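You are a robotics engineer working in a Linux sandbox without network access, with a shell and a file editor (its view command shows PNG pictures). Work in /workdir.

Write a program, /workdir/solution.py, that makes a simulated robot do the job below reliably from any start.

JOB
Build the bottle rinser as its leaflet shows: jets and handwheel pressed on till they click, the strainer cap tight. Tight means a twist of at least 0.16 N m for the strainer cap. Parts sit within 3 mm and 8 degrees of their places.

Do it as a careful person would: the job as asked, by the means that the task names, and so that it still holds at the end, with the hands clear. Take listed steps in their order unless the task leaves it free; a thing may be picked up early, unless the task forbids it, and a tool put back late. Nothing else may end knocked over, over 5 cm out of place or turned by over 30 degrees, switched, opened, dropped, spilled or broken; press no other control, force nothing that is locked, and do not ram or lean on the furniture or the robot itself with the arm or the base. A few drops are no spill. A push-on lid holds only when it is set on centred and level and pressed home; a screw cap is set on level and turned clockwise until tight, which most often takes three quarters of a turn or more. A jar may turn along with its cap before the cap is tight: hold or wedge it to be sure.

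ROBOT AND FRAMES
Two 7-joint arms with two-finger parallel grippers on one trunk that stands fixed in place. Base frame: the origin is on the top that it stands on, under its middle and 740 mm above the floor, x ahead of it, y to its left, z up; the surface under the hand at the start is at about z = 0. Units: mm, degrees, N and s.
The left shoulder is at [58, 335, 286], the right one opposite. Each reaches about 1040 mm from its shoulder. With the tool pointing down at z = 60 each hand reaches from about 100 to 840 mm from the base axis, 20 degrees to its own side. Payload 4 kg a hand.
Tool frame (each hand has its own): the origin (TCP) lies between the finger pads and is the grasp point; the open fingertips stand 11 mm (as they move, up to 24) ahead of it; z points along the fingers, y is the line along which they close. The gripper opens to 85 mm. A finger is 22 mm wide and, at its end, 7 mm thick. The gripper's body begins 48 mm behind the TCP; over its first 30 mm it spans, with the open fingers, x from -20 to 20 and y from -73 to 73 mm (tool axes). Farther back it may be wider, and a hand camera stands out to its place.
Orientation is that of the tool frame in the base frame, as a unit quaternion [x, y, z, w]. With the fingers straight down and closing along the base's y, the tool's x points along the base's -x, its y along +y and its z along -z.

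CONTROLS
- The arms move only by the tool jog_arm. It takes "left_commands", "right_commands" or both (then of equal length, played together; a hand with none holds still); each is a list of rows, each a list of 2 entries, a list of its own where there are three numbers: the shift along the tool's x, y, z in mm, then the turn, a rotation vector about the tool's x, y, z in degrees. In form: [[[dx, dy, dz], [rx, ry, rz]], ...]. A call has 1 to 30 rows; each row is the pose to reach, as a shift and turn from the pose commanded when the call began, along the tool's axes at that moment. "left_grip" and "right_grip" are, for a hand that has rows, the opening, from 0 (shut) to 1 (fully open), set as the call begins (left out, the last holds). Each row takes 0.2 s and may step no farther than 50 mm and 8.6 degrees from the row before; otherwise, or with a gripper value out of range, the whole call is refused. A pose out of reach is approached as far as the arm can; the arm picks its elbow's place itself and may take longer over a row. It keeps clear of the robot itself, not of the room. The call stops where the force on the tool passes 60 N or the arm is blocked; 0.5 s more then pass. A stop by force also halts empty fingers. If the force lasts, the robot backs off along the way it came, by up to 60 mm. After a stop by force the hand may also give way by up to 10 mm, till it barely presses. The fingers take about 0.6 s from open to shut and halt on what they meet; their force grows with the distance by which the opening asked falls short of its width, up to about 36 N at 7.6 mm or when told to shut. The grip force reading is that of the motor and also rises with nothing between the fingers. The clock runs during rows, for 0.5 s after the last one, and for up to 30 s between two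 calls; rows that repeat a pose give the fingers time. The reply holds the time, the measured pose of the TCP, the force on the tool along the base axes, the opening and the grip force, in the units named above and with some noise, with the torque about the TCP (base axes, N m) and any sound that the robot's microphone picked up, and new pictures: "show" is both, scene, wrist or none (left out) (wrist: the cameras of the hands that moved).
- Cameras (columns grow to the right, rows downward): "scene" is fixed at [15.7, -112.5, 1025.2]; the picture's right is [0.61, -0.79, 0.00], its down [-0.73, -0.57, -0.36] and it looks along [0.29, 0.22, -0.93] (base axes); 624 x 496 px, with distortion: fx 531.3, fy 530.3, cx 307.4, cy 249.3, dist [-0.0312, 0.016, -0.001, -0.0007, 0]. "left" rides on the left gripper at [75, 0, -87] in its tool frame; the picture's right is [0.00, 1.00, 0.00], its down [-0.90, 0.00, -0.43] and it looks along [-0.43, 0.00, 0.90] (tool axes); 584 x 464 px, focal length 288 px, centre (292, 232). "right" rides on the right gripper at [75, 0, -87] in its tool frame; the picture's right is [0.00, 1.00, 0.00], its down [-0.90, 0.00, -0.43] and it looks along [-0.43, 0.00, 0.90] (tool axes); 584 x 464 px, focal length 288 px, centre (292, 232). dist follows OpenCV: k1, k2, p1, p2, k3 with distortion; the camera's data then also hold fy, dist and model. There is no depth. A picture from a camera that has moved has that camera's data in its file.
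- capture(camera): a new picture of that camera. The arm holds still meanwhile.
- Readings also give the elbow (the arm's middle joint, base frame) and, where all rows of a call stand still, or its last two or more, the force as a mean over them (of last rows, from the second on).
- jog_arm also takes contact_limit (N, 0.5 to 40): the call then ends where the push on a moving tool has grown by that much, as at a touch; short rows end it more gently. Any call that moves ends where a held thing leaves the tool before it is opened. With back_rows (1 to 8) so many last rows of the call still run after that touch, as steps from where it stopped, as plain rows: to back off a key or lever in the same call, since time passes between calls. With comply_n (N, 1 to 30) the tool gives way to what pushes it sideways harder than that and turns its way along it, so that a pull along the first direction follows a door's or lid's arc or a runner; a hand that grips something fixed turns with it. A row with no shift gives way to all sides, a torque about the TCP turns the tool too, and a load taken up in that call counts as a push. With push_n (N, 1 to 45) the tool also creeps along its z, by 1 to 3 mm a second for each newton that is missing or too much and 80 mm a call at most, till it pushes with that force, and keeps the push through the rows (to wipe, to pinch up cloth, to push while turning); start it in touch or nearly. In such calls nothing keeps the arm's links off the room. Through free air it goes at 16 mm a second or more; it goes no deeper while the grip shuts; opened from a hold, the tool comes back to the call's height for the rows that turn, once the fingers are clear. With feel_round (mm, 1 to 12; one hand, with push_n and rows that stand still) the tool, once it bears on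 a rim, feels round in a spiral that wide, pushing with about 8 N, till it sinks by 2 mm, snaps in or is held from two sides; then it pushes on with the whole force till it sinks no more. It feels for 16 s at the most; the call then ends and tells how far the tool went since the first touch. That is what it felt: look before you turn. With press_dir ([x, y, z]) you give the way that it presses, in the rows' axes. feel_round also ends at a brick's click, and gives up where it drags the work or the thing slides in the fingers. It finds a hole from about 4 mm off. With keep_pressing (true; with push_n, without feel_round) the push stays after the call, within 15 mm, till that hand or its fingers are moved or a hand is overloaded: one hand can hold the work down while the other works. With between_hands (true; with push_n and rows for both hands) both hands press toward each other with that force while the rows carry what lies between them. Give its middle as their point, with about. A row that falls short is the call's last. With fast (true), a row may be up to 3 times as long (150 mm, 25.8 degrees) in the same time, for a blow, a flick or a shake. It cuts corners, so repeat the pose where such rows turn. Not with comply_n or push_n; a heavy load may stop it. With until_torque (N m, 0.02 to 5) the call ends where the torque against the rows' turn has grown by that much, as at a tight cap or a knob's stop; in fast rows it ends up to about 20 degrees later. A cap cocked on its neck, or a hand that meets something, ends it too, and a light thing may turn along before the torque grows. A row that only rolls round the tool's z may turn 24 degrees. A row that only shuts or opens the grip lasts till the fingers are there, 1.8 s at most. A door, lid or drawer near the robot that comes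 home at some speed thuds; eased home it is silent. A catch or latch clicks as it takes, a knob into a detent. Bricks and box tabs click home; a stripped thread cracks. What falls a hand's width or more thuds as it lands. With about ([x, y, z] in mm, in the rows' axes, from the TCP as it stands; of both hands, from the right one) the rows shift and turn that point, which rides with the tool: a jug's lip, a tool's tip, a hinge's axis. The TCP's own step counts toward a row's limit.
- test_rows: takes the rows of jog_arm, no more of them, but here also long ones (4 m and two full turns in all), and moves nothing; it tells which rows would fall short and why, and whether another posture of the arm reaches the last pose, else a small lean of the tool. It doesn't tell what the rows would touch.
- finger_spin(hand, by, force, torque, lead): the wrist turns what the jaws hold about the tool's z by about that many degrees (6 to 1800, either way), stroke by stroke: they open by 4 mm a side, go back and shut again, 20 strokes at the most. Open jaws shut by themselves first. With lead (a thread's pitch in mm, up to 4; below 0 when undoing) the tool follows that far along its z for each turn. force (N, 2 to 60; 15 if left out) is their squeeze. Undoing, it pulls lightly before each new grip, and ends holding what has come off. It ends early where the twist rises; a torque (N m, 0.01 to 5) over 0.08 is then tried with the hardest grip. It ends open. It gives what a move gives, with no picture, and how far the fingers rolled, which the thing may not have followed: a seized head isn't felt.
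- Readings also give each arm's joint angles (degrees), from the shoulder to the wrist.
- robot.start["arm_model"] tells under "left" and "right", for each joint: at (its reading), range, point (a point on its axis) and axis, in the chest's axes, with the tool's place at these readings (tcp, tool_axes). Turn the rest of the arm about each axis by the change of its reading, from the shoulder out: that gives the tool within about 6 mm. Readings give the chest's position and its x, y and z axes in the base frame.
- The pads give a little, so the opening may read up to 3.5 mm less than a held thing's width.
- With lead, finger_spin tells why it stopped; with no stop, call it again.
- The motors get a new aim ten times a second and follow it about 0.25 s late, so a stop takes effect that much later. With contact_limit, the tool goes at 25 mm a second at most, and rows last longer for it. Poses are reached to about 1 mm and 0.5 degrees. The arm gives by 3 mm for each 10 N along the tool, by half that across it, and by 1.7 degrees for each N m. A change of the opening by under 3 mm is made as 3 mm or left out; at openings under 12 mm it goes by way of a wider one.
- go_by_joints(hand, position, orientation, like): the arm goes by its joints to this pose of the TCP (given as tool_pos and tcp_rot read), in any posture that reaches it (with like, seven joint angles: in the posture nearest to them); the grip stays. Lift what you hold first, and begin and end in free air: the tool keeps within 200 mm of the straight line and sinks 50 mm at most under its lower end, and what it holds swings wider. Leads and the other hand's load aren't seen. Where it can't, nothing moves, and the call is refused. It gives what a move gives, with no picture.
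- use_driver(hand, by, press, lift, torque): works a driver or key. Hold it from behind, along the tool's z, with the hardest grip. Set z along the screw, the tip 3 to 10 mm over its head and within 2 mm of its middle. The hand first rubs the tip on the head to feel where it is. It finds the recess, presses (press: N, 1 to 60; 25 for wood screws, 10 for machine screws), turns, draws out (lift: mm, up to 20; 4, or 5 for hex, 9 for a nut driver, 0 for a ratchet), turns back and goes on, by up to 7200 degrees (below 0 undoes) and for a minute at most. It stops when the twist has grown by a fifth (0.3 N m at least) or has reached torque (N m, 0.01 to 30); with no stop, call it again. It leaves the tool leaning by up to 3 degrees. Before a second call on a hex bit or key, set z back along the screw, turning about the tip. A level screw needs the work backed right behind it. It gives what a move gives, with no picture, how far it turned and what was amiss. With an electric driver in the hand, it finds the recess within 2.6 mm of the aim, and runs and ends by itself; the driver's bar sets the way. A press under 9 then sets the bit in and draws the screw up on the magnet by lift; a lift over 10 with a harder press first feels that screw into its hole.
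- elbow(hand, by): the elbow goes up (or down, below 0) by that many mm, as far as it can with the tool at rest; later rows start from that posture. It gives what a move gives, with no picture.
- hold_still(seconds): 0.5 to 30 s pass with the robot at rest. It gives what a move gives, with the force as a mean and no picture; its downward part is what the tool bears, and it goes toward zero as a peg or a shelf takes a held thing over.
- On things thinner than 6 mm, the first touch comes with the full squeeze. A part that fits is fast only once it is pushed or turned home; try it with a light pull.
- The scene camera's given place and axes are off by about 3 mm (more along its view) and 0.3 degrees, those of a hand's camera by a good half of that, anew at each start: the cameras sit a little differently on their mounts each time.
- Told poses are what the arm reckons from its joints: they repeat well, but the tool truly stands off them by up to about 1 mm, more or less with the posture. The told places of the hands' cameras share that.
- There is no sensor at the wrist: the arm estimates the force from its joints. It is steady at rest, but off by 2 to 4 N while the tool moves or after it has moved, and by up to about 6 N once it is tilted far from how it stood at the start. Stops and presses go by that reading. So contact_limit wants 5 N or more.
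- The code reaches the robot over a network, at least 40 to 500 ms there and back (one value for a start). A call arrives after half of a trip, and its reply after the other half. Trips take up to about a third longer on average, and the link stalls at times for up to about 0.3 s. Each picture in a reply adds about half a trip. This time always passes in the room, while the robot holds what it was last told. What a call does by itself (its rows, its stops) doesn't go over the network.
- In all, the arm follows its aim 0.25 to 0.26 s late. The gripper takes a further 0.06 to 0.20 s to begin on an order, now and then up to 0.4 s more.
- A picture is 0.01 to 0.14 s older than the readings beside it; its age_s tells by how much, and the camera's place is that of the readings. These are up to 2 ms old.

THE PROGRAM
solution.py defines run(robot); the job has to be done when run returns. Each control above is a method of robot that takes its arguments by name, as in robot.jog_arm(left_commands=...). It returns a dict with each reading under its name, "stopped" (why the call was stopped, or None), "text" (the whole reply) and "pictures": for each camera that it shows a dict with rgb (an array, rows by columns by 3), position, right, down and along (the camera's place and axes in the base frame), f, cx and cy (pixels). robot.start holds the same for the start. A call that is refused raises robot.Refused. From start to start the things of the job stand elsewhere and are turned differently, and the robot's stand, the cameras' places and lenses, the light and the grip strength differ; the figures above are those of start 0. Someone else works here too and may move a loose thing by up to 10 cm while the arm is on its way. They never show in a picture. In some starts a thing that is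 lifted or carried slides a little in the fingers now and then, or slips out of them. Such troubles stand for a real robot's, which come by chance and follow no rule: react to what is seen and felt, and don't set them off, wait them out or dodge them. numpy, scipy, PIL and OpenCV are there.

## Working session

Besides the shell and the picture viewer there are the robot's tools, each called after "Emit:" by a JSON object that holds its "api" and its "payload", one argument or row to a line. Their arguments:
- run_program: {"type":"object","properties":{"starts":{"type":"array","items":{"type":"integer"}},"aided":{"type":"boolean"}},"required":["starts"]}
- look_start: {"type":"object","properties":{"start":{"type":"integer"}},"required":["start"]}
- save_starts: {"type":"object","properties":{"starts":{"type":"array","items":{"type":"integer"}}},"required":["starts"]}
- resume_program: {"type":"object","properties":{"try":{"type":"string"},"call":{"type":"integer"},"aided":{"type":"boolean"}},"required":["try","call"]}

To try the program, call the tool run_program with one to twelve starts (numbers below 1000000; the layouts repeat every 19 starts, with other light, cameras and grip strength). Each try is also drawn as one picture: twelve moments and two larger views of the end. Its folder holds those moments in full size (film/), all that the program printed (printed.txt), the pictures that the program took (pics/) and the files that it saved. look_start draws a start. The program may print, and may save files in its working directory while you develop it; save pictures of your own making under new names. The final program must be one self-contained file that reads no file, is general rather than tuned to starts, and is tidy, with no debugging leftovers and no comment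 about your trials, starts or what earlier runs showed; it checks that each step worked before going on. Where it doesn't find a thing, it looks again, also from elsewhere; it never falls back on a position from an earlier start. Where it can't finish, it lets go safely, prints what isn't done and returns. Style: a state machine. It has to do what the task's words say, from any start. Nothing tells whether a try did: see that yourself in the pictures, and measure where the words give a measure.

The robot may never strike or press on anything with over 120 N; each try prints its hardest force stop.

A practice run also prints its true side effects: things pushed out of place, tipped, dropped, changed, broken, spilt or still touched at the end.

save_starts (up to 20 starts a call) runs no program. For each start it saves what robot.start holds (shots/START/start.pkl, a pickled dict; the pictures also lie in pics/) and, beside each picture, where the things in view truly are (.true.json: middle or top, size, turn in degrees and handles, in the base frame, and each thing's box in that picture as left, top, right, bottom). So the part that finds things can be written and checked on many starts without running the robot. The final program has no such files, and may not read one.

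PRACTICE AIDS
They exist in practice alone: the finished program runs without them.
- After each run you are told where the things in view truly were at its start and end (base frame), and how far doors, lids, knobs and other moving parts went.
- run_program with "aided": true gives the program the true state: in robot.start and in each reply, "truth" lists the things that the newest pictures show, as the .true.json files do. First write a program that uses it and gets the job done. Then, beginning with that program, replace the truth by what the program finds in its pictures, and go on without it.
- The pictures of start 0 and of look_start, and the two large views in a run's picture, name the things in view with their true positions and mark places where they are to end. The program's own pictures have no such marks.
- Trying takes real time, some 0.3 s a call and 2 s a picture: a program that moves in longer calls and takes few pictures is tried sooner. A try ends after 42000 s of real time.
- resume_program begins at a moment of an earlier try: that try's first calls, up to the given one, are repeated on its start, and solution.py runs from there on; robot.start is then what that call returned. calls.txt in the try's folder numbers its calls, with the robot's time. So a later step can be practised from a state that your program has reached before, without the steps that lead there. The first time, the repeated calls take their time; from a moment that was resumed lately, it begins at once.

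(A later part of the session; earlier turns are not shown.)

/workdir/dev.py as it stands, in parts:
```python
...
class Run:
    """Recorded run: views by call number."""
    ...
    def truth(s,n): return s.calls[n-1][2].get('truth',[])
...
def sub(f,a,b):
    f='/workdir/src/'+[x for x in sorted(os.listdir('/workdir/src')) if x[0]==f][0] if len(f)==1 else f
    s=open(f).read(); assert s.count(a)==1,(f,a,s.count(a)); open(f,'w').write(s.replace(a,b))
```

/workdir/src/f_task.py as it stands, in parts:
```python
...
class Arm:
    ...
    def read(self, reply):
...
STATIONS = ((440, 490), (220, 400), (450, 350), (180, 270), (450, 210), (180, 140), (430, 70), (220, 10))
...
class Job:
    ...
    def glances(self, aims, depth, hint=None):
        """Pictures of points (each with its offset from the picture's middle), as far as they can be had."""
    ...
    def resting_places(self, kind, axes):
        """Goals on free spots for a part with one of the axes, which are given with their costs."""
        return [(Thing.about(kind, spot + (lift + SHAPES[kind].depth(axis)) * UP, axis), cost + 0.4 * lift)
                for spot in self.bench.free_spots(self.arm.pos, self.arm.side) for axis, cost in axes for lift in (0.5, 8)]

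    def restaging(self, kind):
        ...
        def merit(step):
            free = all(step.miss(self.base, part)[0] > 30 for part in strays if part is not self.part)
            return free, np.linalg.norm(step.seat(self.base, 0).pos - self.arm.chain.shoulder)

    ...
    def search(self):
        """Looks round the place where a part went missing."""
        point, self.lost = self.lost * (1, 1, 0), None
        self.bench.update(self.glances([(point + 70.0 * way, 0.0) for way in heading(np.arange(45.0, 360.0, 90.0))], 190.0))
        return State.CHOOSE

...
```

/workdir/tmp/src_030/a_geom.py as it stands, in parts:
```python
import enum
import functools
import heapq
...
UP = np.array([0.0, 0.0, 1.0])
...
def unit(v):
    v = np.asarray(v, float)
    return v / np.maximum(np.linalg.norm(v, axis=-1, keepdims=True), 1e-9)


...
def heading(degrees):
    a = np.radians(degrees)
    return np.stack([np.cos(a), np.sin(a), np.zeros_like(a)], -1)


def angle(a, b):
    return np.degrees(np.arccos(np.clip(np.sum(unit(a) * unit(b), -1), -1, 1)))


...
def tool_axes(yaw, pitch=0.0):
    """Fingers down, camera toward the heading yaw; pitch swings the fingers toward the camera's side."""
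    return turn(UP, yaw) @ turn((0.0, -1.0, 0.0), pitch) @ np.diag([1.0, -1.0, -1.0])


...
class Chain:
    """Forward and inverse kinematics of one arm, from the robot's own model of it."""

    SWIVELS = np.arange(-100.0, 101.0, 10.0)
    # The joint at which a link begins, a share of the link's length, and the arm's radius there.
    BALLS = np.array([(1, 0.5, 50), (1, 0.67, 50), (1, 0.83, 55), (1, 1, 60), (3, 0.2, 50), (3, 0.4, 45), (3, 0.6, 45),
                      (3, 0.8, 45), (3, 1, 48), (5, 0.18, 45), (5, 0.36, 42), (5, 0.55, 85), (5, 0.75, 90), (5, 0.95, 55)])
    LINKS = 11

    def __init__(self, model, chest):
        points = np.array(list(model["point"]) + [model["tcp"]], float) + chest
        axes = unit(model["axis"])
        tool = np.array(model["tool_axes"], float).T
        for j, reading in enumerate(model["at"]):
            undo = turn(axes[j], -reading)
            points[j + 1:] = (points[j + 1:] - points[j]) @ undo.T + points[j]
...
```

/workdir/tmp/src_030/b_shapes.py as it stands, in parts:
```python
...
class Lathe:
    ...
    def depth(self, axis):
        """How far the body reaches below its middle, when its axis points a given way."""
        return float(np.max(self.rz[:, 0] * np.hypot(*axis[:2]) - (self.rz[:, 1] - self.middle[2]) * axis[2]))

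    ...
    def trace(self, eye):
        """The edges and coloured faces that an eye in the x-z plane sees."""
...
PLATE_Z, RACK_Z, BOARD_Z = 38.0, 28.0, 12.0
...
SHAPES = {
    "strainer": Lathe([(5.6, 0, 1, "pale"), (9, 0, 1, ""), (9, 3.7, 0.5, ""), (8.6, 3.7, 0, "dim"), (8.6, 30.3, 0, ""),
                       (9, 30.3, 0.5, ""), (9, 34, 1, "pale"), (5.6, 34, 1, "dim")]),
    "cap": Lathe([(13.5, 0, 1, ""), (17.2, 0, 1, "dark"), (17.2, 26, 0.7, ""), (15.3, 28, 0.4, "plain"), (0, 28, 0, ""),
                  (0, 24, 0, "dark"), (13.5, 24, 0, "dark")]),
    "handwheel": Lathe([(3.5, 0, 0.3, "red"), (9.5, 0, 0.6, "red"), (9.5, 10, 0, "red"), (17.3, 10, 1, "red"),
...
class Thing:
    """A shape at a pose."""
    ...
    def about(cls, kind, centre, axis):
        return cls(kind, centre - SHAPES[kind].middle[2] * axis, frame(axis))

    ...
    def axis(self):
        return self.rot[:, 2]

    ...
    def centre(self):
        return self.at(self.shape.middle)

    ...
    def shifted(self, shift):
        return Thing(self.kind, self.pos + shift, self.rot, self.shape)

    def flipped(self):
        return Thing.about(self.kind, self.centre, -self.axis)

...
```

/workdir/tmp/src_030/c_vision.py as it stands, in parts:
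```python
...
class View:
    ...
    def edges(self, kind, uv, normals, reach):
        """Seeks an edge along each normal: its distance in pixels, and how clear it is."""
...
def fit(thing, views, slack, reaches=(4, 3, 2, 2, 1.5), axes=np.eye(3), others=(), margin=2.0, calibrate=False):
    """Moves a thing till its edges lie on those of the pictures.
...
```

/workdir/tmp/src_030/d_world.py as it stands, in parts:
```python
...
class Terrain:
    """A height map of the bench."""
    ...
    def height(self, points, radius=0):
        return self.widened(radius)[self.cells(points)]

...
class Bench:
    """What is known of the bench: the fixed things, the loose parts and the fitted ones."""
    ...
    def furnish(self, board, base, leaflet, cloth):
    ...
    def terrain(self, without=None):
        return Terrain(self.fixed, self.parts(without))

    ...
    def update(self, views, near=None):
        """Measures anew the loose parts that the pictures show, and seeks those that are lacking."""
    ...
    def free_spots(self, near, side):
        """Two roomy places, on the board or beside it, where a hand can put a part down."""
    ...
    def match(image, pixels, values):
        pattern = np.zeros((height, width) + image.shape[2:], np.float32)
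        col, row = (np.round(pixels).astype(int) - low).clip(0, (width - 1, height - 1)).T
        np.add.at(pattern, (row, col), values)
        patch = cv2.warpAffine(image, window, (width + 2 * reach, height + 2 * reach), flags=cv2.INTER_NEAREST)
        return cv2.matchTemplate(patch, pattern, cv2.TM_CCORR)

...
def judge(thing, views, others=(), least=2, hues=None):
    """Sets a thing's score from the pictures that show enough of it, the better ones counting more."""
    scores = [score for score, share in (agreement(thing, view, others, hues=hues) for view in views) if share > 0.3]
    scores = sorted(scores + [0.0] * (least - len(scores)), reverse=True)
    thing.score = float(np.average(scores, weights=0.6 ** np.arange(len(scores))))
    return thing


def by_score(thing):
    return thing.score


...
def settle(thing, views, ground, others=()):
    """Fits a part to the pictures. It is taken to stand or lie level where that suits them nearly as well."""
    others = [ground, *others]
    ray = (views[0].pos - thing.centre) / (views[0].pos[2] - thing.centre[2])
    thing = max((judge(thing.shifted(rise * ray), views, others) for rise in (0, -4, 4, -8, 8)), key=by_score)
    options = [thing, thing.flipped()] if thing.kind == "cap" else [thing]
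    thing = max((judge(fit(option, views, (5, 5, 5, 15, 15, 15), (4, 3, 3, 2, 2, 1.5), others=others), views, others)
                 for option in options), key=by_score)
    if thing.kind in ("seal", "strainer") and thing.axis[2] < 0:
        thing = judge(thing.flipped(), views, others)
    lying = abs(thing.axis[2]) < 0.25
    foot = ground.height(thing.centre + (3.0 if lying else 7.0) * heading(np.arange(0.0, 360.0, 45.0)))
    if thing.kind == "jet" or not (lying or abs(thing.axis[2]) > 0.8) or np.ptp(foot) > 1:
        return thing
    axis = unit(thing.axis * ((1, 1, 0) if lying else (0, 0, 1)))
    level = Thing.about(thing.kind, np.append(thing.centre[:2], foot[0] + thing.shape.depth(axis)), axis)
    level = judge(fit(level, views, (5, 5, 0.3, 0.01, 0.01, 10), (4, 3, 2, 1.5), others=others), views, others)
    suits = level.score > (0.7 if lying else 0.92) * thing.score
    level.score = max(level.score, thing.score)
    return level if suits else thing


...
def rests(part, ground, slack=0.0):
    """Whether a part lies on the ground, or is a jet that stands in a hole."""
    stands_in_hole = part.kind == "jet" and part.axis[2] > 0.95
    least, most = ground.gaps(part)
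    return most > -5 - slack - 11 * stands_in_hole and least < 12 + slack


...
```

```bash
cd /workdir && python3 - <<'E'
from dev import *
sub('d','''def by_score(thing):''','''def closeness(thing, views, others):
    """How nearly the pictures' edges lie on a thing's: a stricter measure than its score."""
    shares = [0.0]
    for view in views:
        _, uv, normals, weights, share = view.trace(thing, others)
        if share > 0.3:
            offset, clear = view.edges(thing.kind, uv, normals, 2)
            shares.append(np.average(clear * np.exp(-(offset / 0.7) ** 2), weights=weights))
    return sum(shares) / len(views)


def by_score(thing):''')
sub('d','''    others = [ground, *others]
    ray = (views[0].pos - thing.centre) / (views[0].pos[2] - thing.centre[2])
    thing = max((judge(thing.shifted(rise * ray), views, others) for rise in (0, -4, 4, -8, 8)), key=by_score)
    options = [thing, thing.flipped()] if thing.kind == "cap" else [thing]
    thing = max((judge(fit(option, views, (5, 5, 5, 15, 15, 15), (4, 3, 3, 2, 2, 1.5), others=others), views, others)
                 for option in options), key=by_score)
    if thing.kind in ("seal", "strainer") and thing.axis[2] < 0:
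''','''    others = [ground, *others]

    def fitted(guess):
        return judge(fit(guess, views, (5, 5, 5, 15, 15, 15), (4, 3, 3, 2, 2, 1.5), others=others), views, others)

    ray = (views[0].pos - thing.centre) / (views[0].pos[2] - thing.centre[2])
    thing = max((judge(thing.shifted(rise * ray), views, others) for rise in (0, -4, 4, -8, 8)), key=by_score)
    thing = max(map(fitted, [thing, thing.flipped()] if thing.kind == "cap" else [thing]), key=by_score)
    if thing.kind == "seal":
        # A leaning seal has much the same outline as a level one; only its inner edges tell them apart.
        leaning = [fitted(Thing.about("seal", thing.centre + 2.0 * UP, unit(UP + 0.6 * way)))
                   for way in heading(np.arange(0.0, 360.0, 60.0))]
        thing = max([thing, *leaning], key=lambda seal: closeness(seal, views, others))
    if thing.kind in ("seal", "strainer") and thing.axis[2] < 0:
''')
sub('d','''    level.score = max(level.score, thing.score)
''','''    if thing.kind == "seal" and not lying:
        suits = closeness(level, views, others) > 0.85 * closeness(thing, views, others)
    level.score = max(level.score, thing.score)
''')
E
cat > tmp/ls4.py <<'E'
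from dev import *
rows=[]
for d in sorted(glob.glob('/workdir/runs/0*')):
    nm=os.path.basename(d)
    if nm[:3] not in('015','016','022','023','028','030') or not os.path.exists(d+'/log.txt'): continue
    R=Run(d); kind=None; base=None; b=None
    for l in open(d+'/log.txt'):
        m=re.match(r' *(\d+) +[\d.]+ ([A-Z_]+) (\w+) (\w+) (.*)',l)
        if m: kind=m[4]
        m=re.search(r'calibrated.*\[([^\[]*?)\]$',l.strip())
        if m and b is None:
            p=np.array(m[1].split(),float); b=Bench([np.array([58,335,286.]),np.array([58,-335,286.])])
            b.furnish(Thing('board',(p[0]+20.7,p[1]+0.5,12),np.eye(3)),Thing('base',p,np.eye(3)),Thing('leaflet',(600,0,0),np.eye(3)),np.zeros(Terrain.CELLS,bool)); g=Terrain(b.fixed)
        m=re.search(r'^ *(\d+).* part \[(.*?)\] ([\d.]+) err \[(.*?)\] tilt (\d+)/(\d+)',l)
        if m and kind=='seal':
            n=int(m[1]); ns=[k for k in R.files if k<=n][-2:]; V=[R.view(k) for k in ns]; c=np.array(m[2].split(),float)
            T=min([t for t in R.truth(ns[-1]) if t['name']=='cup seal'],key=lambda t:np.linalg.norm(t['centre']-c))
            tt=min(T['tilt'],180-T['tilt'])
            if tt>80: continue
            a=settle(Thing.about('seal',c,UP),V,g)
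            rows.append((tt,int(m[5]),angle(a.axis,UP),c[2]-T['centre'][2],(a.centre-T['centre'])[2],a.score,rests(a,g,2.)))
            if tt>5 or rows[-1][2]>3 or not rows[-1][-1]: print(nm,n,np.round(rows[-1],1),np.round(c))
r=np.array(rows); print(len(r))
E
time python3 - < tmp/ls4.py
```

```text
015_start0 148 [ 0.   0.   4.4 -0.3  2.   1.   1. ] [ 358. -161.   17.]
015_start16 204 [ 0.   0.   5.4 -0.4  1.   1.   1. ] [393. 356.  17.]
015_start16 280 [44.  43.  25.5  1.2 -1.   0.8  1. ] [480. 170.  16.]
015_start7 254 [38.  36.  35.7  2.3  2.3  0.8  1. ] [162. 334.  16.]
016_start12 207 [0.  2.  6.4 0.5 1.1 1.  1. ] [356. 347.  18.]
016_start12 246 [ 0.   0.   6.8 -0.4 -0.   1.   1. ] [281. 147.  17.]
016_start17 156 [ 0.   0.   4.8 -0.4  1.2  1.   1. ] [250.  56.  17.]
016_start17 195 [ 0.  13.  13.   0.1  0.   1.   1. ] [313. 244.  17.]
016_start17 273 [38.  20.  37.4 -1.6  1.3  0.9  1. ] [265. 252.  12.]
016_start3 152 [ 0.   0.   9.5 -0.3  0.7  1.   1. ] [ 389. -183.   17.]
016_start3 239 [39.  40.  39.   1.3  1.1  0.9  1. ] [372. 356.  15.]
016_start3 261 [35.   4.  33.5 -0.6  1.2  0.9  1. ] [211. 228.  12.]
016_start3 299 [ 0.   0.   7.8 -0.4  1.1  1.   1. ] [301. 278.  17.]
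016_start4 223 [ 0.   0.   8.4 -0.4  1.2  1.   1. ] [ 358. -162.   17.]
016_start4 304 [38.  35.  35.4 -0.3 -0.2  0.8  1. ] [212. 294.  14.]
016_start8 153 [ 0.   0.   4.7 -0.3  1.1  1.   1. ] [ 399. -222.   17.]
016_start8 231 [26.   0.  24.6 -6.5  0.2  0.9  1. ] [204. 179.   4.]
022_start11 190 [38.   7.  35.3 -1.3 -1.   0.9  1. ] [212. 294.  13.]
022_start13 230 [ 0.   0.  11.8 -0.4 -0.1  1.   1. ] [310. 226.  17.]
022_start13 273 [ 0.   0.  12.1 -0.4  1.8  0.9  1. ] [323. 317.   5.]
022_start6 227 [ 0.   0.   8.8 -0.3  0.5  1.   1. ] [ 358. -162.   17.]
022_start9 205 [ 0.   0.   8.4 -0.4 -0.   1.   1. ] [ 361. -170.   17.]
022_start9 245 [31.  11.  29.1 -2.4 -0.1  0.9  1. ] [223. 354.  10.]
023_start1902 148 [ 0.   0.   7.2 -0.3  0.8  1.   1. ] [ 382. -171.   17.]
023_start1902 225 [28.  26.  25.6 -2.1 -2.   0.9  1. ] [206. 289.  10.]
023_start1902 265 [25.   0.  23.5 -6.5  1.1  0.9  1. ] [219. 363.   4.]
023_start1914 163 [ 0.   0.  12.4 -0.5 -1.1  1.   1. ] [ 306. -112.   16.]
023_start1915 151 [ 0.   0.   6.7 -0.3  0.7  1.   1. ] [ 340. -157.   17.]
028_start1900 271 [36.   7.  35.8 -1.1  0.4  0.9  1. ] [368.  71.  50.]
028_start1900 303 [32.  30.  30.7  0.7  0.8  0.8  1. ] [366.  72.  52.]
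028_start1900 318 [31.  30.  30.6 -0.1 -0.1  0.9  1. ] [366.  70.  52.]
028_start1900 333 [31.  29.  28.9 -0.3 -0.3  0.9  1. ] [366.  70.  52.]
028_start1900 377 [33.  32.  32.3  1.   1.   0.9  1. ] [366.  72.  52.]
028_start1900 393 [32.  31.  31.1  0.4  0.5  0.9  1. ] [366.  70.  51.]
028_start1900 448 [ 0.   0.   4.8 -0.4  1.3  0.9  1. ] [332. 366.   5.]
028_start1900 526 [31.  32.  31.5  1.1  1.2  0.9  1. ] [366.  71.  52.]
028_start1900 542 [29.  13.  27.4 -1.3  0.5  0.8  1. ] [365.  74.  51.]
028_start1900 561 [29.  29.  29.   0.2  0.3  0.9  1. ] [364.  72.  52.]
028_start1900 576 [23.  14.  23.8  0.5  0.6  0.9  1. ] [364.  73.  52.]
028_start1900 595 [23.  23.  23.3  0.7  0.7  0.9  1. ] [365.  72.  52.]
028_start1900 610 [24.  22.  26.8 -0.3  0.5  0.9  1. ] [365.  71.  52.]
028_start1900 625 [23.  23.  23.8  0.3  0.3  0.9  1. ] [364.  73.  52.]
028_start1903 209 [ 0.   0.   8.  -0.3  0.9  1.   1. ] [ 390. -183.   17.]
028_start1903 278 [ 0.   0.   5.9 -0.4  1.1  1.   1. ] [298. 287.  17.]
028_start1903 318 [39.  39.  38.9  1.6  1.6  0.9  1. ] [373. 355.  16.]
028_start1903 358 [36.  33.  33.4  1.1  1.1  0.9  1. ] [211. 228.  14.]
028_start1907 323 [38.  35.  35.2 -1.2 -1.2  0.8  1. ] [162. 336.  13.]
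028_start1907 392 [44.  26.  26.3 -3.1 -3.2  0.8  1. ] [181. 132.  24.]
028_start1916 288 [44.  44.  43.8  1.2  1.1  0.8  1. ] [479. 169.  16.]
028_start1918 236 [36.   5.  34.9 -0.2  1.1  0.9  1. ] [258. 356.  14.]
030_start1901 199 [ 0.   0.   6.7 -0.4  0.4  1.   1. ] [ 306. -162.   17.]
030_start1904 272 [38.  18.  17.7 -3.  -3.   0.8  1. ] [213. 294.  11.]
030_start1906 194 [ 0.   0.   8.7 -0.4  0.   1.   1. ] [ 358. -161.   17.]
030_start1906 234 [ 0.   0.   7.  -0.4  1.2  1.   1. ] [262. 338.  17.]
030_start1908 157 [ 0.   0.   4.2 -0.3  1.7  1.   1. ] [278. 225.  17.]
030_start1908 196 [ 0.   0.   4.1 -0.4  1.7  1.   1. ] [ 400. -221.   17.]
030_start1908 369 [26.   0.  23.4 -6.5 -0.7  0.9  1. ] [205. 179.   4.]
135
real	0m22.927s
user	0m25.334s
sys	0m0.421s
```

```bash
cd /workdir && python3 - <<'E'
from dev import *
sub('d','''        suits = closeness(level, views, others) > 0.85 * closeness(thing, views, others)
''','''        suits = thing.axis[2] > 0.965 or closeness(level, views, others) > 0.85 * closeness(thing, views, others)
''')
sub('d','''        leaning = [fitted(Thing.about("seal", thing.centre + 2.0 * UP, unit(UP + 0.6 * way)))
                   for way in heading(np.arange(0.0, 360.0, 60.0))]
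''','''        leaning = [fitted(Thing.about("seal", thing.centre + 2.0 * UP, unit(UP + lean * way)))
                   for lean in (0.5, 0.9) for way in heading(np.arange(0.0, 360.0, 60.0) + 75.0 * (lean - 0.5))]
''')
E
time python3 - < tmp/ls4.py | grep -v 028_start1900
```

```text
015_start16 280 [44.  43.  43.3  1.2  1.2  0.8  1. ] [480. 170.  16.]
015_start7 254 [38.  36.  35.7  2.3  2.3  0.8  1. ] [162. 334.  16.]
016_start12 207 [0.  2.  6.3 0.5 1.1 1.  1. ] [356. 347.  18.]
016_start17 195 [ 0.  13.  14.2  0.1  0.3  1.   1. ] [313. 244.  17.]
016_start17 273 [38.  20.  39.7 -1.6  1.7  0.8  1. ] [265. 252.  12.]
016_start3 239 [39.  40.  38.9  1.3  1.2  0.9  1. ] [372. 356.  15.]
016_start3 261 [35.   4.  33.5 -0.6  1.2  0.9  1. ] [211. 228.  12.]
016_start4 304 [38.  35.  35.4 -0.3 -0.3  0.8  1. ] [212. 294.  14.]
016_start8 231 [26.   0.  24.6 -6.5  0.2  0.9  1. ] [204. 179.   4.]
022_start11 190 [38.   7.  35.4 -1.3 -1.   0.9  1. ] [212. 294.  13.]
022_start9 245 [31.  11.  29.  -2.4 -0.1  0.9  1. ] [223. 354.  10.]
023_start1902 225 [28.  26.  25.6 -2.1 -2.   0.9  1. ] [206. 289.  10.]
023_start1902 265 [25.   0.  23.7 -6.5  1.1  0.9  1. ] [219. 363.   4.]
028_start1903 318 [39.  39.  40.7  1.6  1.7  0.9  1. ] [373. 355.  16.]
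028_start1903 358 [36.  33.  33.3  1.1  1.1  0.9  1. ] [211. 228.  14.]
028_start1907 323 [38.  35.  35.3 -1.2 -1.2  0.8  1. ] [162. 336.  13.]
028_start1907 392 [44.  26.  42.1 -3.1 -0.7  0.9  1. ] [181. 132.  24.]
028_start1916 288 [44.  44.  43.7  1.2  1.1  0.8  1. ] [479. 169.  16.]
028_start1918 236 [36.   5.  34.8 -0.2  1.1  0.9  1. ] [258. 356.  14.]
030_start1904 272 [38.  18.  38.3 -3.   0.4  0.9  1. ] [213. 294.  11.]
030_start1908 369 [26.   0.  23.5 -6.5 -0.7  0.9  1. ] [205. 179.   4.]
135
real	0m30.922s
user	0m33.693s
sys	0m0.451s
```

```bash
cd /workdir && cat src/e_plan.py; cat src/*.py > tmp/all.py; awk 'length>120 {print FILENAME": "FNR": "length}' src/*.py; python3 - <<'E'
import ast,re,collections
s=open('/workdir/tmp/all.py').read(); t=ast.parse(s)
names=collections.Counter(re.findall(r'[A-Za-z_]\w*',s))
for n in ast.walk(t):
    if isinstance(n,(ast.FunctionDef,ast.ClassDef)) and names[n.name]<2: print('unused def',n.name)
    if isinstance(n,ast.Name) and isinstance(n.ctx,ast.Store) and names[n.id]<2: print('unused name',n.id)
    if isinstance(n,ast.Attribute) and isinstance(n.ctx,ast.Store) and names[n.attr]<2: print('unused attr',n.attr)
    if isinstance(n,ast.FunctionDef):
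        st={x.id for x in ast.walk(n) if isinstance(x,ast.Name) and isinstance(x.ctx,ast.Store)}|{a.arg for a in n.args.args}
        ld={x.id for x in ast.walk(n) if isinstance(x,ast.Name) and isinstance(x.ctx,ast.Load)}
        if st-ld-{'_','self'}: print(n.name,st-ld-{'_','self'})
E
```

```text
# ---------------------------------------------------------------- planning

# width, shut: the part's width where it is gripped, and the opening asked to hold it.
# band, heights, contact: the stretch of its axis that has this width, places to grip, and the wanted length of contact.
# pitch, spread: the best slant of the hand against it, and a slant by which that may well be missed. A ring is held
# so that the camera looks down its bore, since an error in depth then does no harm.
# mouth, entered, home: the level of its foot over the plate when on its seat's rim, when let go, and when fitted.
Spec = namedtuple("Spec", "width shut band heights contact pitch spread mouth entered home")
SPECS = {"strainer": Spec(17.6, 14.0, (1, 33), (19, 24, 28), 10, 8, 45, 22.4, 8.0, 1.0),
         "cap": Spec(34.6, 28.0, (1, 26), (13, 18), 15, 0, 45, 22.4, 19.0, 12.5),
         "handwheel": Spec(35.6, 28.0, (10, 22), (16,), 11, 0, 45, 19.7, 14.0, 10.0),
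         "seal": Spec(34.0, 32.3, (0.5, 8.5), (4.5,), 7, 28, 16, 12.4, 11.0, 0.0),
         "cone": Spec(52.0, 48.0, (12.5, 28), (20,), 13, 10, 30, 12.4, 9.0, 9.0),
         "jet": Spec(13.6, 0.0, (17, 74), (30, 36, 58, 62), 20, 0, 25, 12.4, 4.4, 3.0)}
# How much wider the fingers open to let go of a part, and how wide they open while a jet changes hands.
RELEASE, HANDOVER = 9.0, 42.0
SPINS = turn(UP, np.arange(0.0, 360.0, 10.0))
BOOM = np.linspace((30, 0, 100, 45), (-130, 0, 780, 55), 14)

Choice = namedtuple("Choice", "cost index pos rot q")
Grasp = namedtuple("Grasp", "cost part pos rot q opening purpose")


class Trouble(Exception):
    """Something didn't go as planned."""


def shell(boxes, step):
    """Points on the faces of boxes."""
    points = []
    for low, high in boxes:
        lines = [np.linspace(a, b, int(np.ceil((b - a) / step)) + 1) for a, b in zip(low, high)]
        grid = np.stack(np.meshgrid(*lines), -1).reshape(-1, 3)
        points.append(grid[(np.isclose(grid, low) | np.isclose(grid, high)).any(1)])
    return np.concatenate(points)


@functools.lru_cache(maxsize=None)
def gripper(width, opened):
    """Points (tool frame) on the fingers and on the rest of the hand, as it opens from one width to another."""
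    boxes = finger_boxes(width, opened)
    fingers = [0, 1, 5, 6]
    return shell(boxes[fingers], 3.5), shell(np.concatenate([np.delete(boxes, fingers, 0), WRIST_BOXES]), 8.0)


@functools.lru_cache(maxsize=None)
def holds(kind):
    """Ways to hold a part, in groups: pitch, height, the part's axes and the places of its foot (tool frame), costs."""
    spec, groups = SPECS[kind], []
    tip = finger_reach(spec.width)
    spots = np.array([(x, 0, tip - depth) for x in (0, -3, 3, -5.5, 5.5, -7.5, 7.5)
                      for depth in (0.8, 1.6, 2.4, 3.5, 5, 6.5, 8, 10, 13, 17)])
    line = np.arange(spec.band[0] + 0.25, spec.band[1], 0.5)
    for pitch in range(-170, 181, 10):
        rot = tool_axes(0.0, pitch).T
        for height in spec.heights:
            feet = spots - height * rot[:, 2]
            x, _, z = np.moveaxis(feet[:, None] + line[:, None] * rot[:, 2], 2, 0)
            inside = np.minimum(11 - np.abs(x), np.minimum(tip - z, z - tip + 37))
            length = 0.5 * (inside > 0).sum(1)
            cost = (4 * np.maximum(0, 1 - length / spec.contact) + 0.3 * np.maximum(0, min(6, spec.contact / 2) - inside.max(1))
                    + 0.03 * np.abs(spots[:, 0]))
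            good = length > 0.5 * spec.contact
            groups.append((pitch, height, rot, feet[good], cost[good]))
    return groups


def for_seating(kind, pitch, height):
    """The cost of a hold for putting a part on its seat. A jet goes in well only when it is held by its top."""
    spec = SPECS[kind]
    if not -60 <= pitch <= 100 or kind == "jet" and (abs(pitch) > 30 or height < 50):
        return np.inf
    return ((pitch - spec.pitch) / spec.spread) ** 2 + 0.5 * (pitch < -20) + 6.0 * (pitch > 75)


def for_passing(kind, pitch, height):
    return 1.5 if kind == "jet" and 60 <= abs(pitch) <= 100 and height < 50 else np.inf


def for_moving(kind, pitch, height):
    return 0.1 * min(for_seating(kind, pitch, height), 5.0)


def taking(held):
    """The pose (in the holding tool's frame) at which the other hand can take a held jet by its top, or None."""
    width = SPECS["jet"].width
    rot = frame(-held.axis, UP)
    points = np.concatenate(gripper(width, HANDOVER))[:, None] @ rot.T
    low, high = np.moveaxis(np.concatenate([finger_boxes(width, HANDOVER), WRIST_BOXES]), 1, 0)
    for height in range(48, 63, 2):
        pos = held.at((0, 0, height + finger_reach(width)))
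        if not ((pos + points > low - 6) & (pos + points < high + 6)).all(2).any():
            return Choice(0.2 * (height - 48), None, pos, rot, None)
    return None


def spun(thing, rot):
    """The tool's axes, over all spins about a part's axis, when the part has the given axes in the tool's frame."""
    return frame(thing.axis, UP) @ SPINS @ rot.T


def way_in(rot):
    """The direction, as near to upward as can be, from which open fingers come down over a part."""
    return unit(UP - rot[2, 1] * rot[:, 1])


class Planner:
    """Plans for one arm, clear of the terrain, of the camera's boom and of the other arm."""

    # For the fingers and for the rest of the hand: the least height over the terrain, and the cost of coming
    # within each radius of it. Within the first radius, that height may be missed by GRAZE at the most.
    GRAZE = 2.0
    MARGINS = ((1.4, ((0, 6.0), (2, 3.0), (4, 1.0), (8, 0.4))), (4.0, ((6, 6.0), (10, 1.5), (16, 0.5))))

    def __init__(self, arm, other, terrain, floor, firm=None):
        """The hand travels above the level floor. firm is what it must not touch, if less than the whole terrain."""
        self.arm, self.chain, self.terrain, self.floor, self.firm = arm, arm.chain, terrain, floor, firm or terrain
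        self.obstacles = np.concatenate([BOOM, other.chain.balls(other.q)[0], other.column()])

    def crowding(self, body, pos, rot):
        """The cost of the hand's nearness to things, for a batch of poses; endless where it meets firm ones."""
        cost = np.zeros(len(pos))
        for points, (least, grades) in zip(body, self.MARGINS):
            world = pos[:, None] + points @ rot.transpose(0, 2, 1)
            cells, level = Terrain.cells(world), world[..., 2] - least
            cost[(level + self.GRAZE < self.firm.widened(grades[0][0])[cells]).any(1)] = np.inf
            for radius, price in grades:
                cost += price * (level < self.terrain.widened(radius)[cells]).any(1)
            cost += np.minimum(3 * np.maximum(0, (self.terrain.heights[cells] - level).max(1)), 10)
        return cost

    def room(self, q):
        """How far the arm's links keep from everything, for a batch of postures."""
        balls = self.chain.balls(q)
        links = balls[:, :Chain.LINKS]
        over = (links[..., 2] - links[..., 3] - self.terrain.height(links, 44)).min(1)
        apart = np.linalg.norm(balls[:, :, None, :3] - self.obstacles[:, :3], axis=3)
        return np.minimum(over, (apart - balls[..., 3:] - self.obstacles[:, 3]).min((1, 2)))

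    def posture(self, pos, rot):
        """The best posture for a pose and its cost, which is endless if there is none."""
        q = self.chain.postures(pos, rot)
        if not len(q):
            return None, np.inf
        room, margin, places = self.room(q), self.chain.margin(q), self.chain.forward(q)[0]
        cost = (np.maximum(0, 680 - places[:, 3, 2]) / 300 + (np.maximum(0, 16 - margin) / 9) ** 2
                + np.maximum(0, 50 - room) / 30 + 3.0 * (q[:, 5] < 8) + 0.6 * (q[:, 1] < -10)
                + np.abs(q[:, [0, 2, 4]]).sum(1) / 700 + np.abs(q - self.arm.q).max(1) / 500)
        behind_boom = ((places[:, :6, 0] < 130) & (self.arm.side * places[:, :6, 1] < 130)).any(1)
        cost[(room < 8) | (margin < 3) | behind_boom | (np.abs(q[:, 0]) > 120)] = np.inf
        for shunned in self.arm.shunned:
            cost[np.abs(q - shunned).max(1) < 25] = np.inf
        return q[cost.argmin()], cost.min()

    def choose(self, pos, rot, prior, body, further=None):
        """The cheapest of many tool poses, or None. further(index, posture) gives a cost that is slow to reckon."""
        order = np.argsort(prior)
        best, queue = Choice(np.inf, *[None] * 4), []
        for start in range(0, len(order), 24):
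            batch = order[start:start + 24]
            for cost, index in zip(prior[batch] + self.crowding(body, pos[batch], rot[batch]), batch):
                heapq.heappush(queue, (cost, index))
            floor = prior[order[start + 24]] if start + 24 < len(order) else np.inf
            while queue and queue[0][0] <= floor and queue[0][0] < best.cost - 0.5:
                cost, index = heapq.heappop(queue)
                q, strain = self.posture(pos[index], rot[index])
                cost += strain
                if further and cost < best.cost:
                    cost += further(index, q)
                if cost < best.cost:
                    best = Choice(cost, index, pos[index], rot[index], q)
            if floor >= best.cost - 0.5:
                break
        return best if best.cost < np.inf else None

    def lift(self, points, pos, rot, least, way=UP):
        """How far from a pose, along a way, points of the tool's frame stand well clear of the terrain."""
        lifts = np.arange(least, 180.0, 4.0)
        return lifts[np.argmax(self.clears(points, pos + lifts[:, None] * way, rot[None], 6, 13))]

    def shifted(self, q, pos, rot, rounds=6):
        """The posture that the arm comes to on a short way from q to a pose, or None if it can't."""
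        q, miss = self.chain.follow(q, pos, rot, rounds)
        return q[0] if miss[0] < 1 and self.chain.margin(q)[0] > 1 and self.room(q)[0] > 0 else None

    def vantage(self, point, depth, side, hint):
        """A pose, turned about like the hint, from which the hand's camera shows a point well."""
        pitches = np.repeat((-50, -35, -20, 0, 15, 30, 45), 24)
        rot = tool_axes(np.tile(np.arange(0.0, 360.0, 15.0), 7), pitches)
        pos = point - rot @ (49 - 0.3 * depth, side, depth)
        prior = angle(rot[..., 1], hint[:, 1]) / 120 + ((pitches - 8) / 30) ** 2
        width = int(self.arm.width)
        points = np.concatenate(gripper(width, width))
        return self.choose(pos, rot, prior, gripper(width, width),
                           lambda i, q: 0.0 if self.clears(points, pos[[i]], rot[[i]], 10, 16)[0] else np.inf)

    def placing(self, held, goals):
        """A pose that brings a held part to one of the goals, given with their costs; index tells which."""
        width = SPECS[held.kind].width
        rot = np.concatenate([spun(goal, frame(held.axis)) for goal, _ in goals])
        pos = np.repeat([goal.pos for goal, _ in goals], len(SPINS), 0) - rot @ held.pos
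        prior = np.repeat([cost for _, cost in goals], len(SPINS)) + 3 * np.abs(rot[:, 2, 1]) + 0.5 * (1 + rot[:, 2, 2])
        usable = np.flatnonzero((rot[:, 2, 2] < 0.2) & (np.abs(rot[:, 2, 1]) < 0.5))
        pos, rot = pos[usable], rot[usable]
        best = self.choose(pos, rot, prior[usable], gripper(width, width + RELEASE),
                           lambda i, q: np.inf if self.shifted(q, pos[i] + 70 * UP, rot[i]) is None else 0.0)
        return best and best._replace(index=usable[best.index] // len(SPINS))

    def upright(self, point, width, opened, axis):
        """A pose, fingers down, with the fingertips at a point; they close the way that an axis leans."""
        rot = SPINS @ tool_axes(0.0)
        pos = np.tile(point + finger_reach(width) * UP, (len(rot), 1))
        return self.choose(pos, rot, 8 * np.abs(rot[:, :, 0] @ axis), gripper(width, opened))

    def grips(self, part, opening, purpose, noise):
        """Tool poses at which the fingertips go round a part, each with its cost and with how the part is then held."""
        options, tip = [], finger_reach(SPECS[part.kind].width)
        corners = np.array([(x, y * (opening / 2 + 7.5), tip) for x in (-11, 11) for y in (-1, 1)])
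        for pitch, height, axes, feet, costs in holds(part.kind):
            rots, bias = spun(part, axes), purpose(part.kind, pitch, height)
            for rot in rots[(rots[:, 2, 2] < -0.25) & (np.abs(rots[:, 2, 1]) < 0.8) & (bias < np.inf)]:
                places = part.pos - feet @ rot.T
                world = places[:, None] + corners @ rot.T
                free = np.flatnonzero((world[..., 2] > self.firm.height(world)).all(1))
                lean = (angle(rot[:, 2], -UP) / 50) ** 2 + abs(rot[2, 1]) + bias + noise()
                low = world[..., 2].min(1) < self.firm.height(world).max(1) + 1.4
                options += [(places[i], rot, costs[i] + lean, Thing(part.kind, feet[i], axes))
                            for i in free[np.argsort((costs + low)[free])[:3]]]
        return options

    def grasp(self, part, purpose, onward, noise):
        """The best grasp of a part for a purpose, or None. onward(held) chooses the pose that is to follow."""
        width, found, placings = SPECS[part.kind].width, [], {}
        for gap, price in ((9.0, 0.0), (5.0, 0.8), (2.5, 2.5)):
            options = self.grips(part, width + 2 * gap, purpose, noise)
            if not options:
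                continue
            pos, rot, prior, helds = (np.array(column) for column in zip(*options))
            if found and found[-1].cost < price + prior.min() + 1.5:
                break
            body = gripper(width, width + 2 * gap)

            def further(i, q):
                path = pos[i] + np.array([8.0, 18.0, 30.0, 60.0])[:, None] * way_in(rot[i])
                if self.shifted(q, path[-1], rot[i]) is None:
                    return np.inf
                key = (*np.round(helds[i].axis, 2), *np.round(helds[i].pos / 4))
                if key not in placings:
                    placings[key] = onward(helds[i])
                swept = self.crowding(body, path, np.tile(rot[i], (len(path), 1, 1))).max()
                return 0.3 * swept + (placings[key].cost if placings[key] else np.inf)

            best = self.choose(pos, rot, prior + price, body, further)
            if best:
                found.append(Grasp(best.cost, part, best.pos, best.rot, best.q, width + 2 * gap, purpose))
        return min(found, key=lambda grasp: grasp.cost, default=None)

    def skew_grasp(self, jet):
        """A grasp from above that takes a lying jet aslant, so that the fingers swing it into line; or None."""
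        opening = 44.0
        for height in (33.0, 45.0, 57.0):
            point = jet.at((0, 0, height))
            pose = self.upright(point - 5.0 * UP, SPECS["jet"].width, opening, np.cross(UP, jet.axis))
            along = pose.rot[:, 0] @ jet.axis if pose else 0.0
            if abs(along) > 0.68:
                axis = unit(np.sign(along) * pose.rot[:, 0] + jet.axis[2] * UP)
                swung = Thing("jet", point - height * axis, frame(axis))
                return Grasp(pose.cost, swung, pose.pos, pose.rot, pose.q, opening, for_passing)
        return None

    def clears(self, points, pos, rot, radius, height):
        world = pos[:, None] + points @ rot.transpose(0, 2, 1)
        return (world[..., 2] > np.maximum(self.terrain.height(world, radius), self.floor) + height).all(1)

    def leg_cost(self, points, start, end):
        """What a move by the joints costs beyond its length: endless if it would meet something or stray."""
        q = np.linspace(start, end, int(np.abs(end - start).max() / 2.5) + 3)
        places, _, rot = self.chain.forward(q)
        pos = places[:, 7]
        if (segment_distance(pos, pos[0], pos[-1]).max() > 170 or pos[:, 2].min() < min(pos[0, 2], pos[-1, 2]) - 35
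                or self.room(q)[1:].min() < 0 or not self.clears(points, pos, rot, 4, 4)[1:].all()):
            return np.inf
        gone = np.abs(q - start).max(1)
        midway = np.minimum(gone, gone[-1] - gone) > 7
        return 0.0 if self.clears(points, pos[midway], rot[midway], 18, 16).all() else 150.0

    def route(self, points, goal, banned):
        """Postures by which the arm can go from where it is to a goal posture, or None."""
        start = self.chain.follow(self.arm.q, self.arm.pos, self.arm.rot)[0][0]
        nodes = [start, goal]
        ends = self.chain.forward(nodes)[0][:, 7]
        for share in (0.0, 0.25, 0.5, 0.75, 1.0):
            q = start + share * (goal - start)
            rot = self.chain.forward(q)[2][0]
            level = ends[0] + share * (ends[1] - ends[0])
            level[2] = max(level[2], 130.0 * (0 < share < 1))
            nodes += [self.shifted(q, level + lift * UP, rot, 12) for lift in (40, 100, 190)]
        rest = self.posture(self.arm.rest, tool_axes(90.0 * self.arm.side))[0]
        nodes += [] if rest is None else [np.append(rest[:6], roll) for roll in (start[6], goal[6])]
        nodes = [node for node in nodes if node is not None]
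        queue, reached = [(0.0, (0,), True)], set()
        while queue:
            cost, path, checked = heapq.heappop(queue)
            if path[-1] in reached or cost == np.inf:
                continue
            if not checked:
                leg = nodes[path[-2]], nodes[path[-1]]
                if not any(np.abs(np.subtract(leg, other)).max() < 3 for other in banned):
                    heapq.heappush(queue, (cost + self.leg_cost(points, *leg), path, True))
                continue
            if path[-1] == 1:
                return [nodes[index] for index in path]
            reached.add(path[-1])
            for index, node in enumerate(nodes):
                heapq.heappush(queue, (cost + 15 + np.abs(node - nodes[path[-1]]).max(), path + (index,), False))
        return None
src/a_geom.py: 77: 123
src/b_shapes.py: 152: 122
src/d_world.py: 174: 122
src/d_world.py: 176: 123
src/e_plan.py: 63: 128
src/f_task.py: 402: 123
src/f_task.py: 407: 122
src/f_task.py: 450: 122
src/f_task.py: 506: 124
src/f_task.py: 575: 126
unused def survey
unused def inspect
unused def pick
unused def nudge
unused def carry
unused def offer
unused def insert
unused def engage
unused def set_down
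unused def examine
unused def secure
unused def recover
```

```bash
cd /workdir && for x in a_geom:77 b_shapes:152 d_world:174 d_world:176 e_plan:63 f_task:402 f_task:407 f_task:450 f_task:506 f_task:575; do f=${x%%:*}; n=${x##*:}; sed -n "${n},$((n+1))p" src/$f.py; echo --; done
```

```text
                      (3, 0.8, 45), (3, 1, 48), (5, 0.18, 45), (5, 0.36, 42), (5, 0.55, 85), (5, 0.75, 90), (5, 0.95, 55)])
    LINKS = 11
--
    "seal": Lathe([(10.4, 0, 0, "blue"), (16.2, 0, 0, ""), (16.7, 0.4, 1, "blue"), (17, 8.5, 1, ""), (16.4, 9, 0, "blue"),
                   (10.4, 9, 0, ""), (9.3, 8.1, 0.5, "blue"), (9.4, 1.5, 0.4, "")]),
--
        room = sum(ndimage.distance_transform_edt((np.abs(heights - level) < 1) & ~self.barred) for level in (0, BOARD_Z))
        merit = np.minimum(room * Terrain.CELL, 75) - 0.06 * np.hypot(x - near[0], y - near[1])
--
        merit[(x < 170) | (x > 470) | (side * y < -40) | (side * y > 440) | (np.hypot(x - 60, side * y - 335) < 190)] = -99
        spots = []
--
            cost = (4 * np.maximum(0, 1 - length / spec.contact) + 0.3 * np.maximum(0, min(6, spec.contact / 2) - inside.max(1))
                    + 0.03 * np.abs(spots[:, 0]))
--
                for spot in self.bench.free_spots(self.arm.pos, self.arm.side) for axis, cost in axes for lift in (0.5, 8)]

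--
        lying = [(unit(way + slope * UP), cost) for way in heading(np.arange(0.0, 360.0, 60.0)) for slope, cost in slopes]
        return self.resting_places(kind, lying + [(UP, 0.0)] * (kind != "jet"))
--
            views += self.glances([((x, side * y, 0.0) + shift, 0.0) for x, y in STATIONS], 215.0, tool_axes(90.0 * side))
        furniture = find_furniture(views, self.assembly())
--
        self.bench.update(self.glances([(point + 70.0 * way, 0.0) for way in heading(np.arange(45.0, 360.0, 90.0))], 190.0))
        return State.CHOOSE
--
            ahead = [terrain.height(skin + reach * way, radius) - skin[:, 2] for reach, radius in ((9, 0), (18, 0), (18, 14))]
            return np.maximum(ahead, 0).mean(1) @ (6, 3, 1)
--
```

```bash
cd /workdir && python3 - <<'E'
from dev import *
sub('a','''import enum
''','''"""Builds the bottle rinser in the leaflet's order: strainer, cap, handwheel, four seals, four cones, four jets.

The hands' cameras find the base and the parts by fitting their known shapes to the pictures. A state machine (Job)
then takes one part at a time to its seat, works it home and looks at how it sits before it goes on.
"""

import enum
''')
sub('a','''(3, 0.4, 45), (3, 0.6, 45),
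                      (3, 0.8, 45), (3, 1, 48), (5, 0.18, 45), (5, 0.36, 42), (5, 0.55, 85), (5, 0.75, 90), (5, 0.95, 55)])''','''(3, 0.4, 45), (3, 0.6, 45),
                      (3, 0.8, 45), (3, 1, 48), (5, 0.18, 45), (5, 0.36, 42), (5, 0.55, 85), (5, 0.75, 90),
                      (5, 0.95, 55)])''')
sub('b','''(17, 8.5, 1, ""), (16.4, 9, 0, "blue"),
                   (10.4, 9, 0, "")''','''(17, 8.5, 1, ""),
                   (16.4, 9, 0, "blue"), (10.4, 9, 0, "")''')
sub('d','''        room = sum(ndimage.distance_transform_edt((np.abs(heights - level) < 1) & ~self.barred) for level in (0, BOARD_Z))
''','''        flats = [(np.abs(heights - level) < 1) & ~self.barred for level in (0, BOARD_Z)]
        room = sum(map(ndimage.distance_transform_edt, flats))
''')
sub('d','''        merit[(x < 170) | (x > 470) | (side * y < -40) | (side * y > 440) | (np.hypot(x - 60, side * y - 335) < 190)] = -99
''','''        out = side * y
        merit[(x < 170) | (x > 470) | (out < -40) | (out > 440) | (np.hypot(x - 60, out - 335) < 190)] = -99
''')
sub('e','''            cost = (4 * np.maximum(0, 1 - length / spec.contact) + 0.3 * np.maximum(0, min(6, spec.contact / 2) - inside.max(1))
                    + 0.03 * np.abs(spots[:, 0]))''','''            cost = (4 * np.maximum(0, 1 - length / spec.contact) + 0.03 * np.abs(spots[:, 0])
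                    + 0.3 * np.maximum(0, min(6, spec.contact / 2) - inside.max(1)))''')
sub('f','''        return [(Thing.about(kind, spot + (lift + SHAPES[kind].depth(axis)) * UP, axis), cost + 0.4 * lift)
                for spot in self.bench.free_spots(self.arm.pos, self.arm.side) for axis, cost in axes for lift in (0.5, 8)]
''','''        spots = self.bench.free_spots(self.arm.pos, self.arm.side)
        return [(Thing.about(kind, spot + (lift + SHAPES[kind].depth(axis)) * UP, axis), cost + 0.4 * lift)
                for spot in spots for axis, cost in axes for lift in (0.5, 8)]
''')
sub('f','''        lying = [(unit(way + slope * UP), cost) for way in heading(np.arange(0.0, 360.0, 60.0)) for slope, cost in slopes]
''','''        ways = heading(np.arange(0.0, 360.0, 60.0))
        lying = [(unit(way + slope * UP), cost) for way in ways for slope, cost in slopes]
''')
sub('f','''            views += self.glances([((x, side * y, 0.0) + shift, 0.0) for x, y in STATIONS], 215.0, tool_axes(90.0 * side))
''','''            aims = [((x, side * y, 0.0) + shift, 0.0) for x, y in STATIONS]
            views += self.glances(aims, 215.0, tool_axes(90.0 * side))
''')
sub('f','''        self.bench.update(self.glances([(point + 70.0 * way, 0.0) for way in heading(np.arange(45.0, 360.0, 90.0))], 190.0))
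''','''        aims = [(point + 70.0 * way, 0.0) for way in heading(np.arange(45.0, 360.0, 90.0))]
        self.bench.update(self.glances(aims, 190.0))
''')
sub('f','''            ahead = [terrain.height(skin + reach * way, radius) - skin[:, 2] for reach, radius in ((9, 0), (18, 0), (18, 14))]
            return np.maximum(ahead, 0).mean(1) @ (6, 3, 1)
''','''            ahead = [terrain.height(skin + reach * way, radius) for reach, radius in ((9, 0), (18, 0), (18, 14))]
            return np.maximum(ahead - skin[:, 2], 0).mean(1) @ (6, 3, 1)
''')
E
awk 'length>120 {print FILENAME": "FNR": "length}' src/*.py; sed -i 's/^DROP=.*/DROP=0.15/' devwrap.py; ./mk; rm -rf tmp/src_031; cp -r src tmp/src_031
```

```text
2323 solution.py
```

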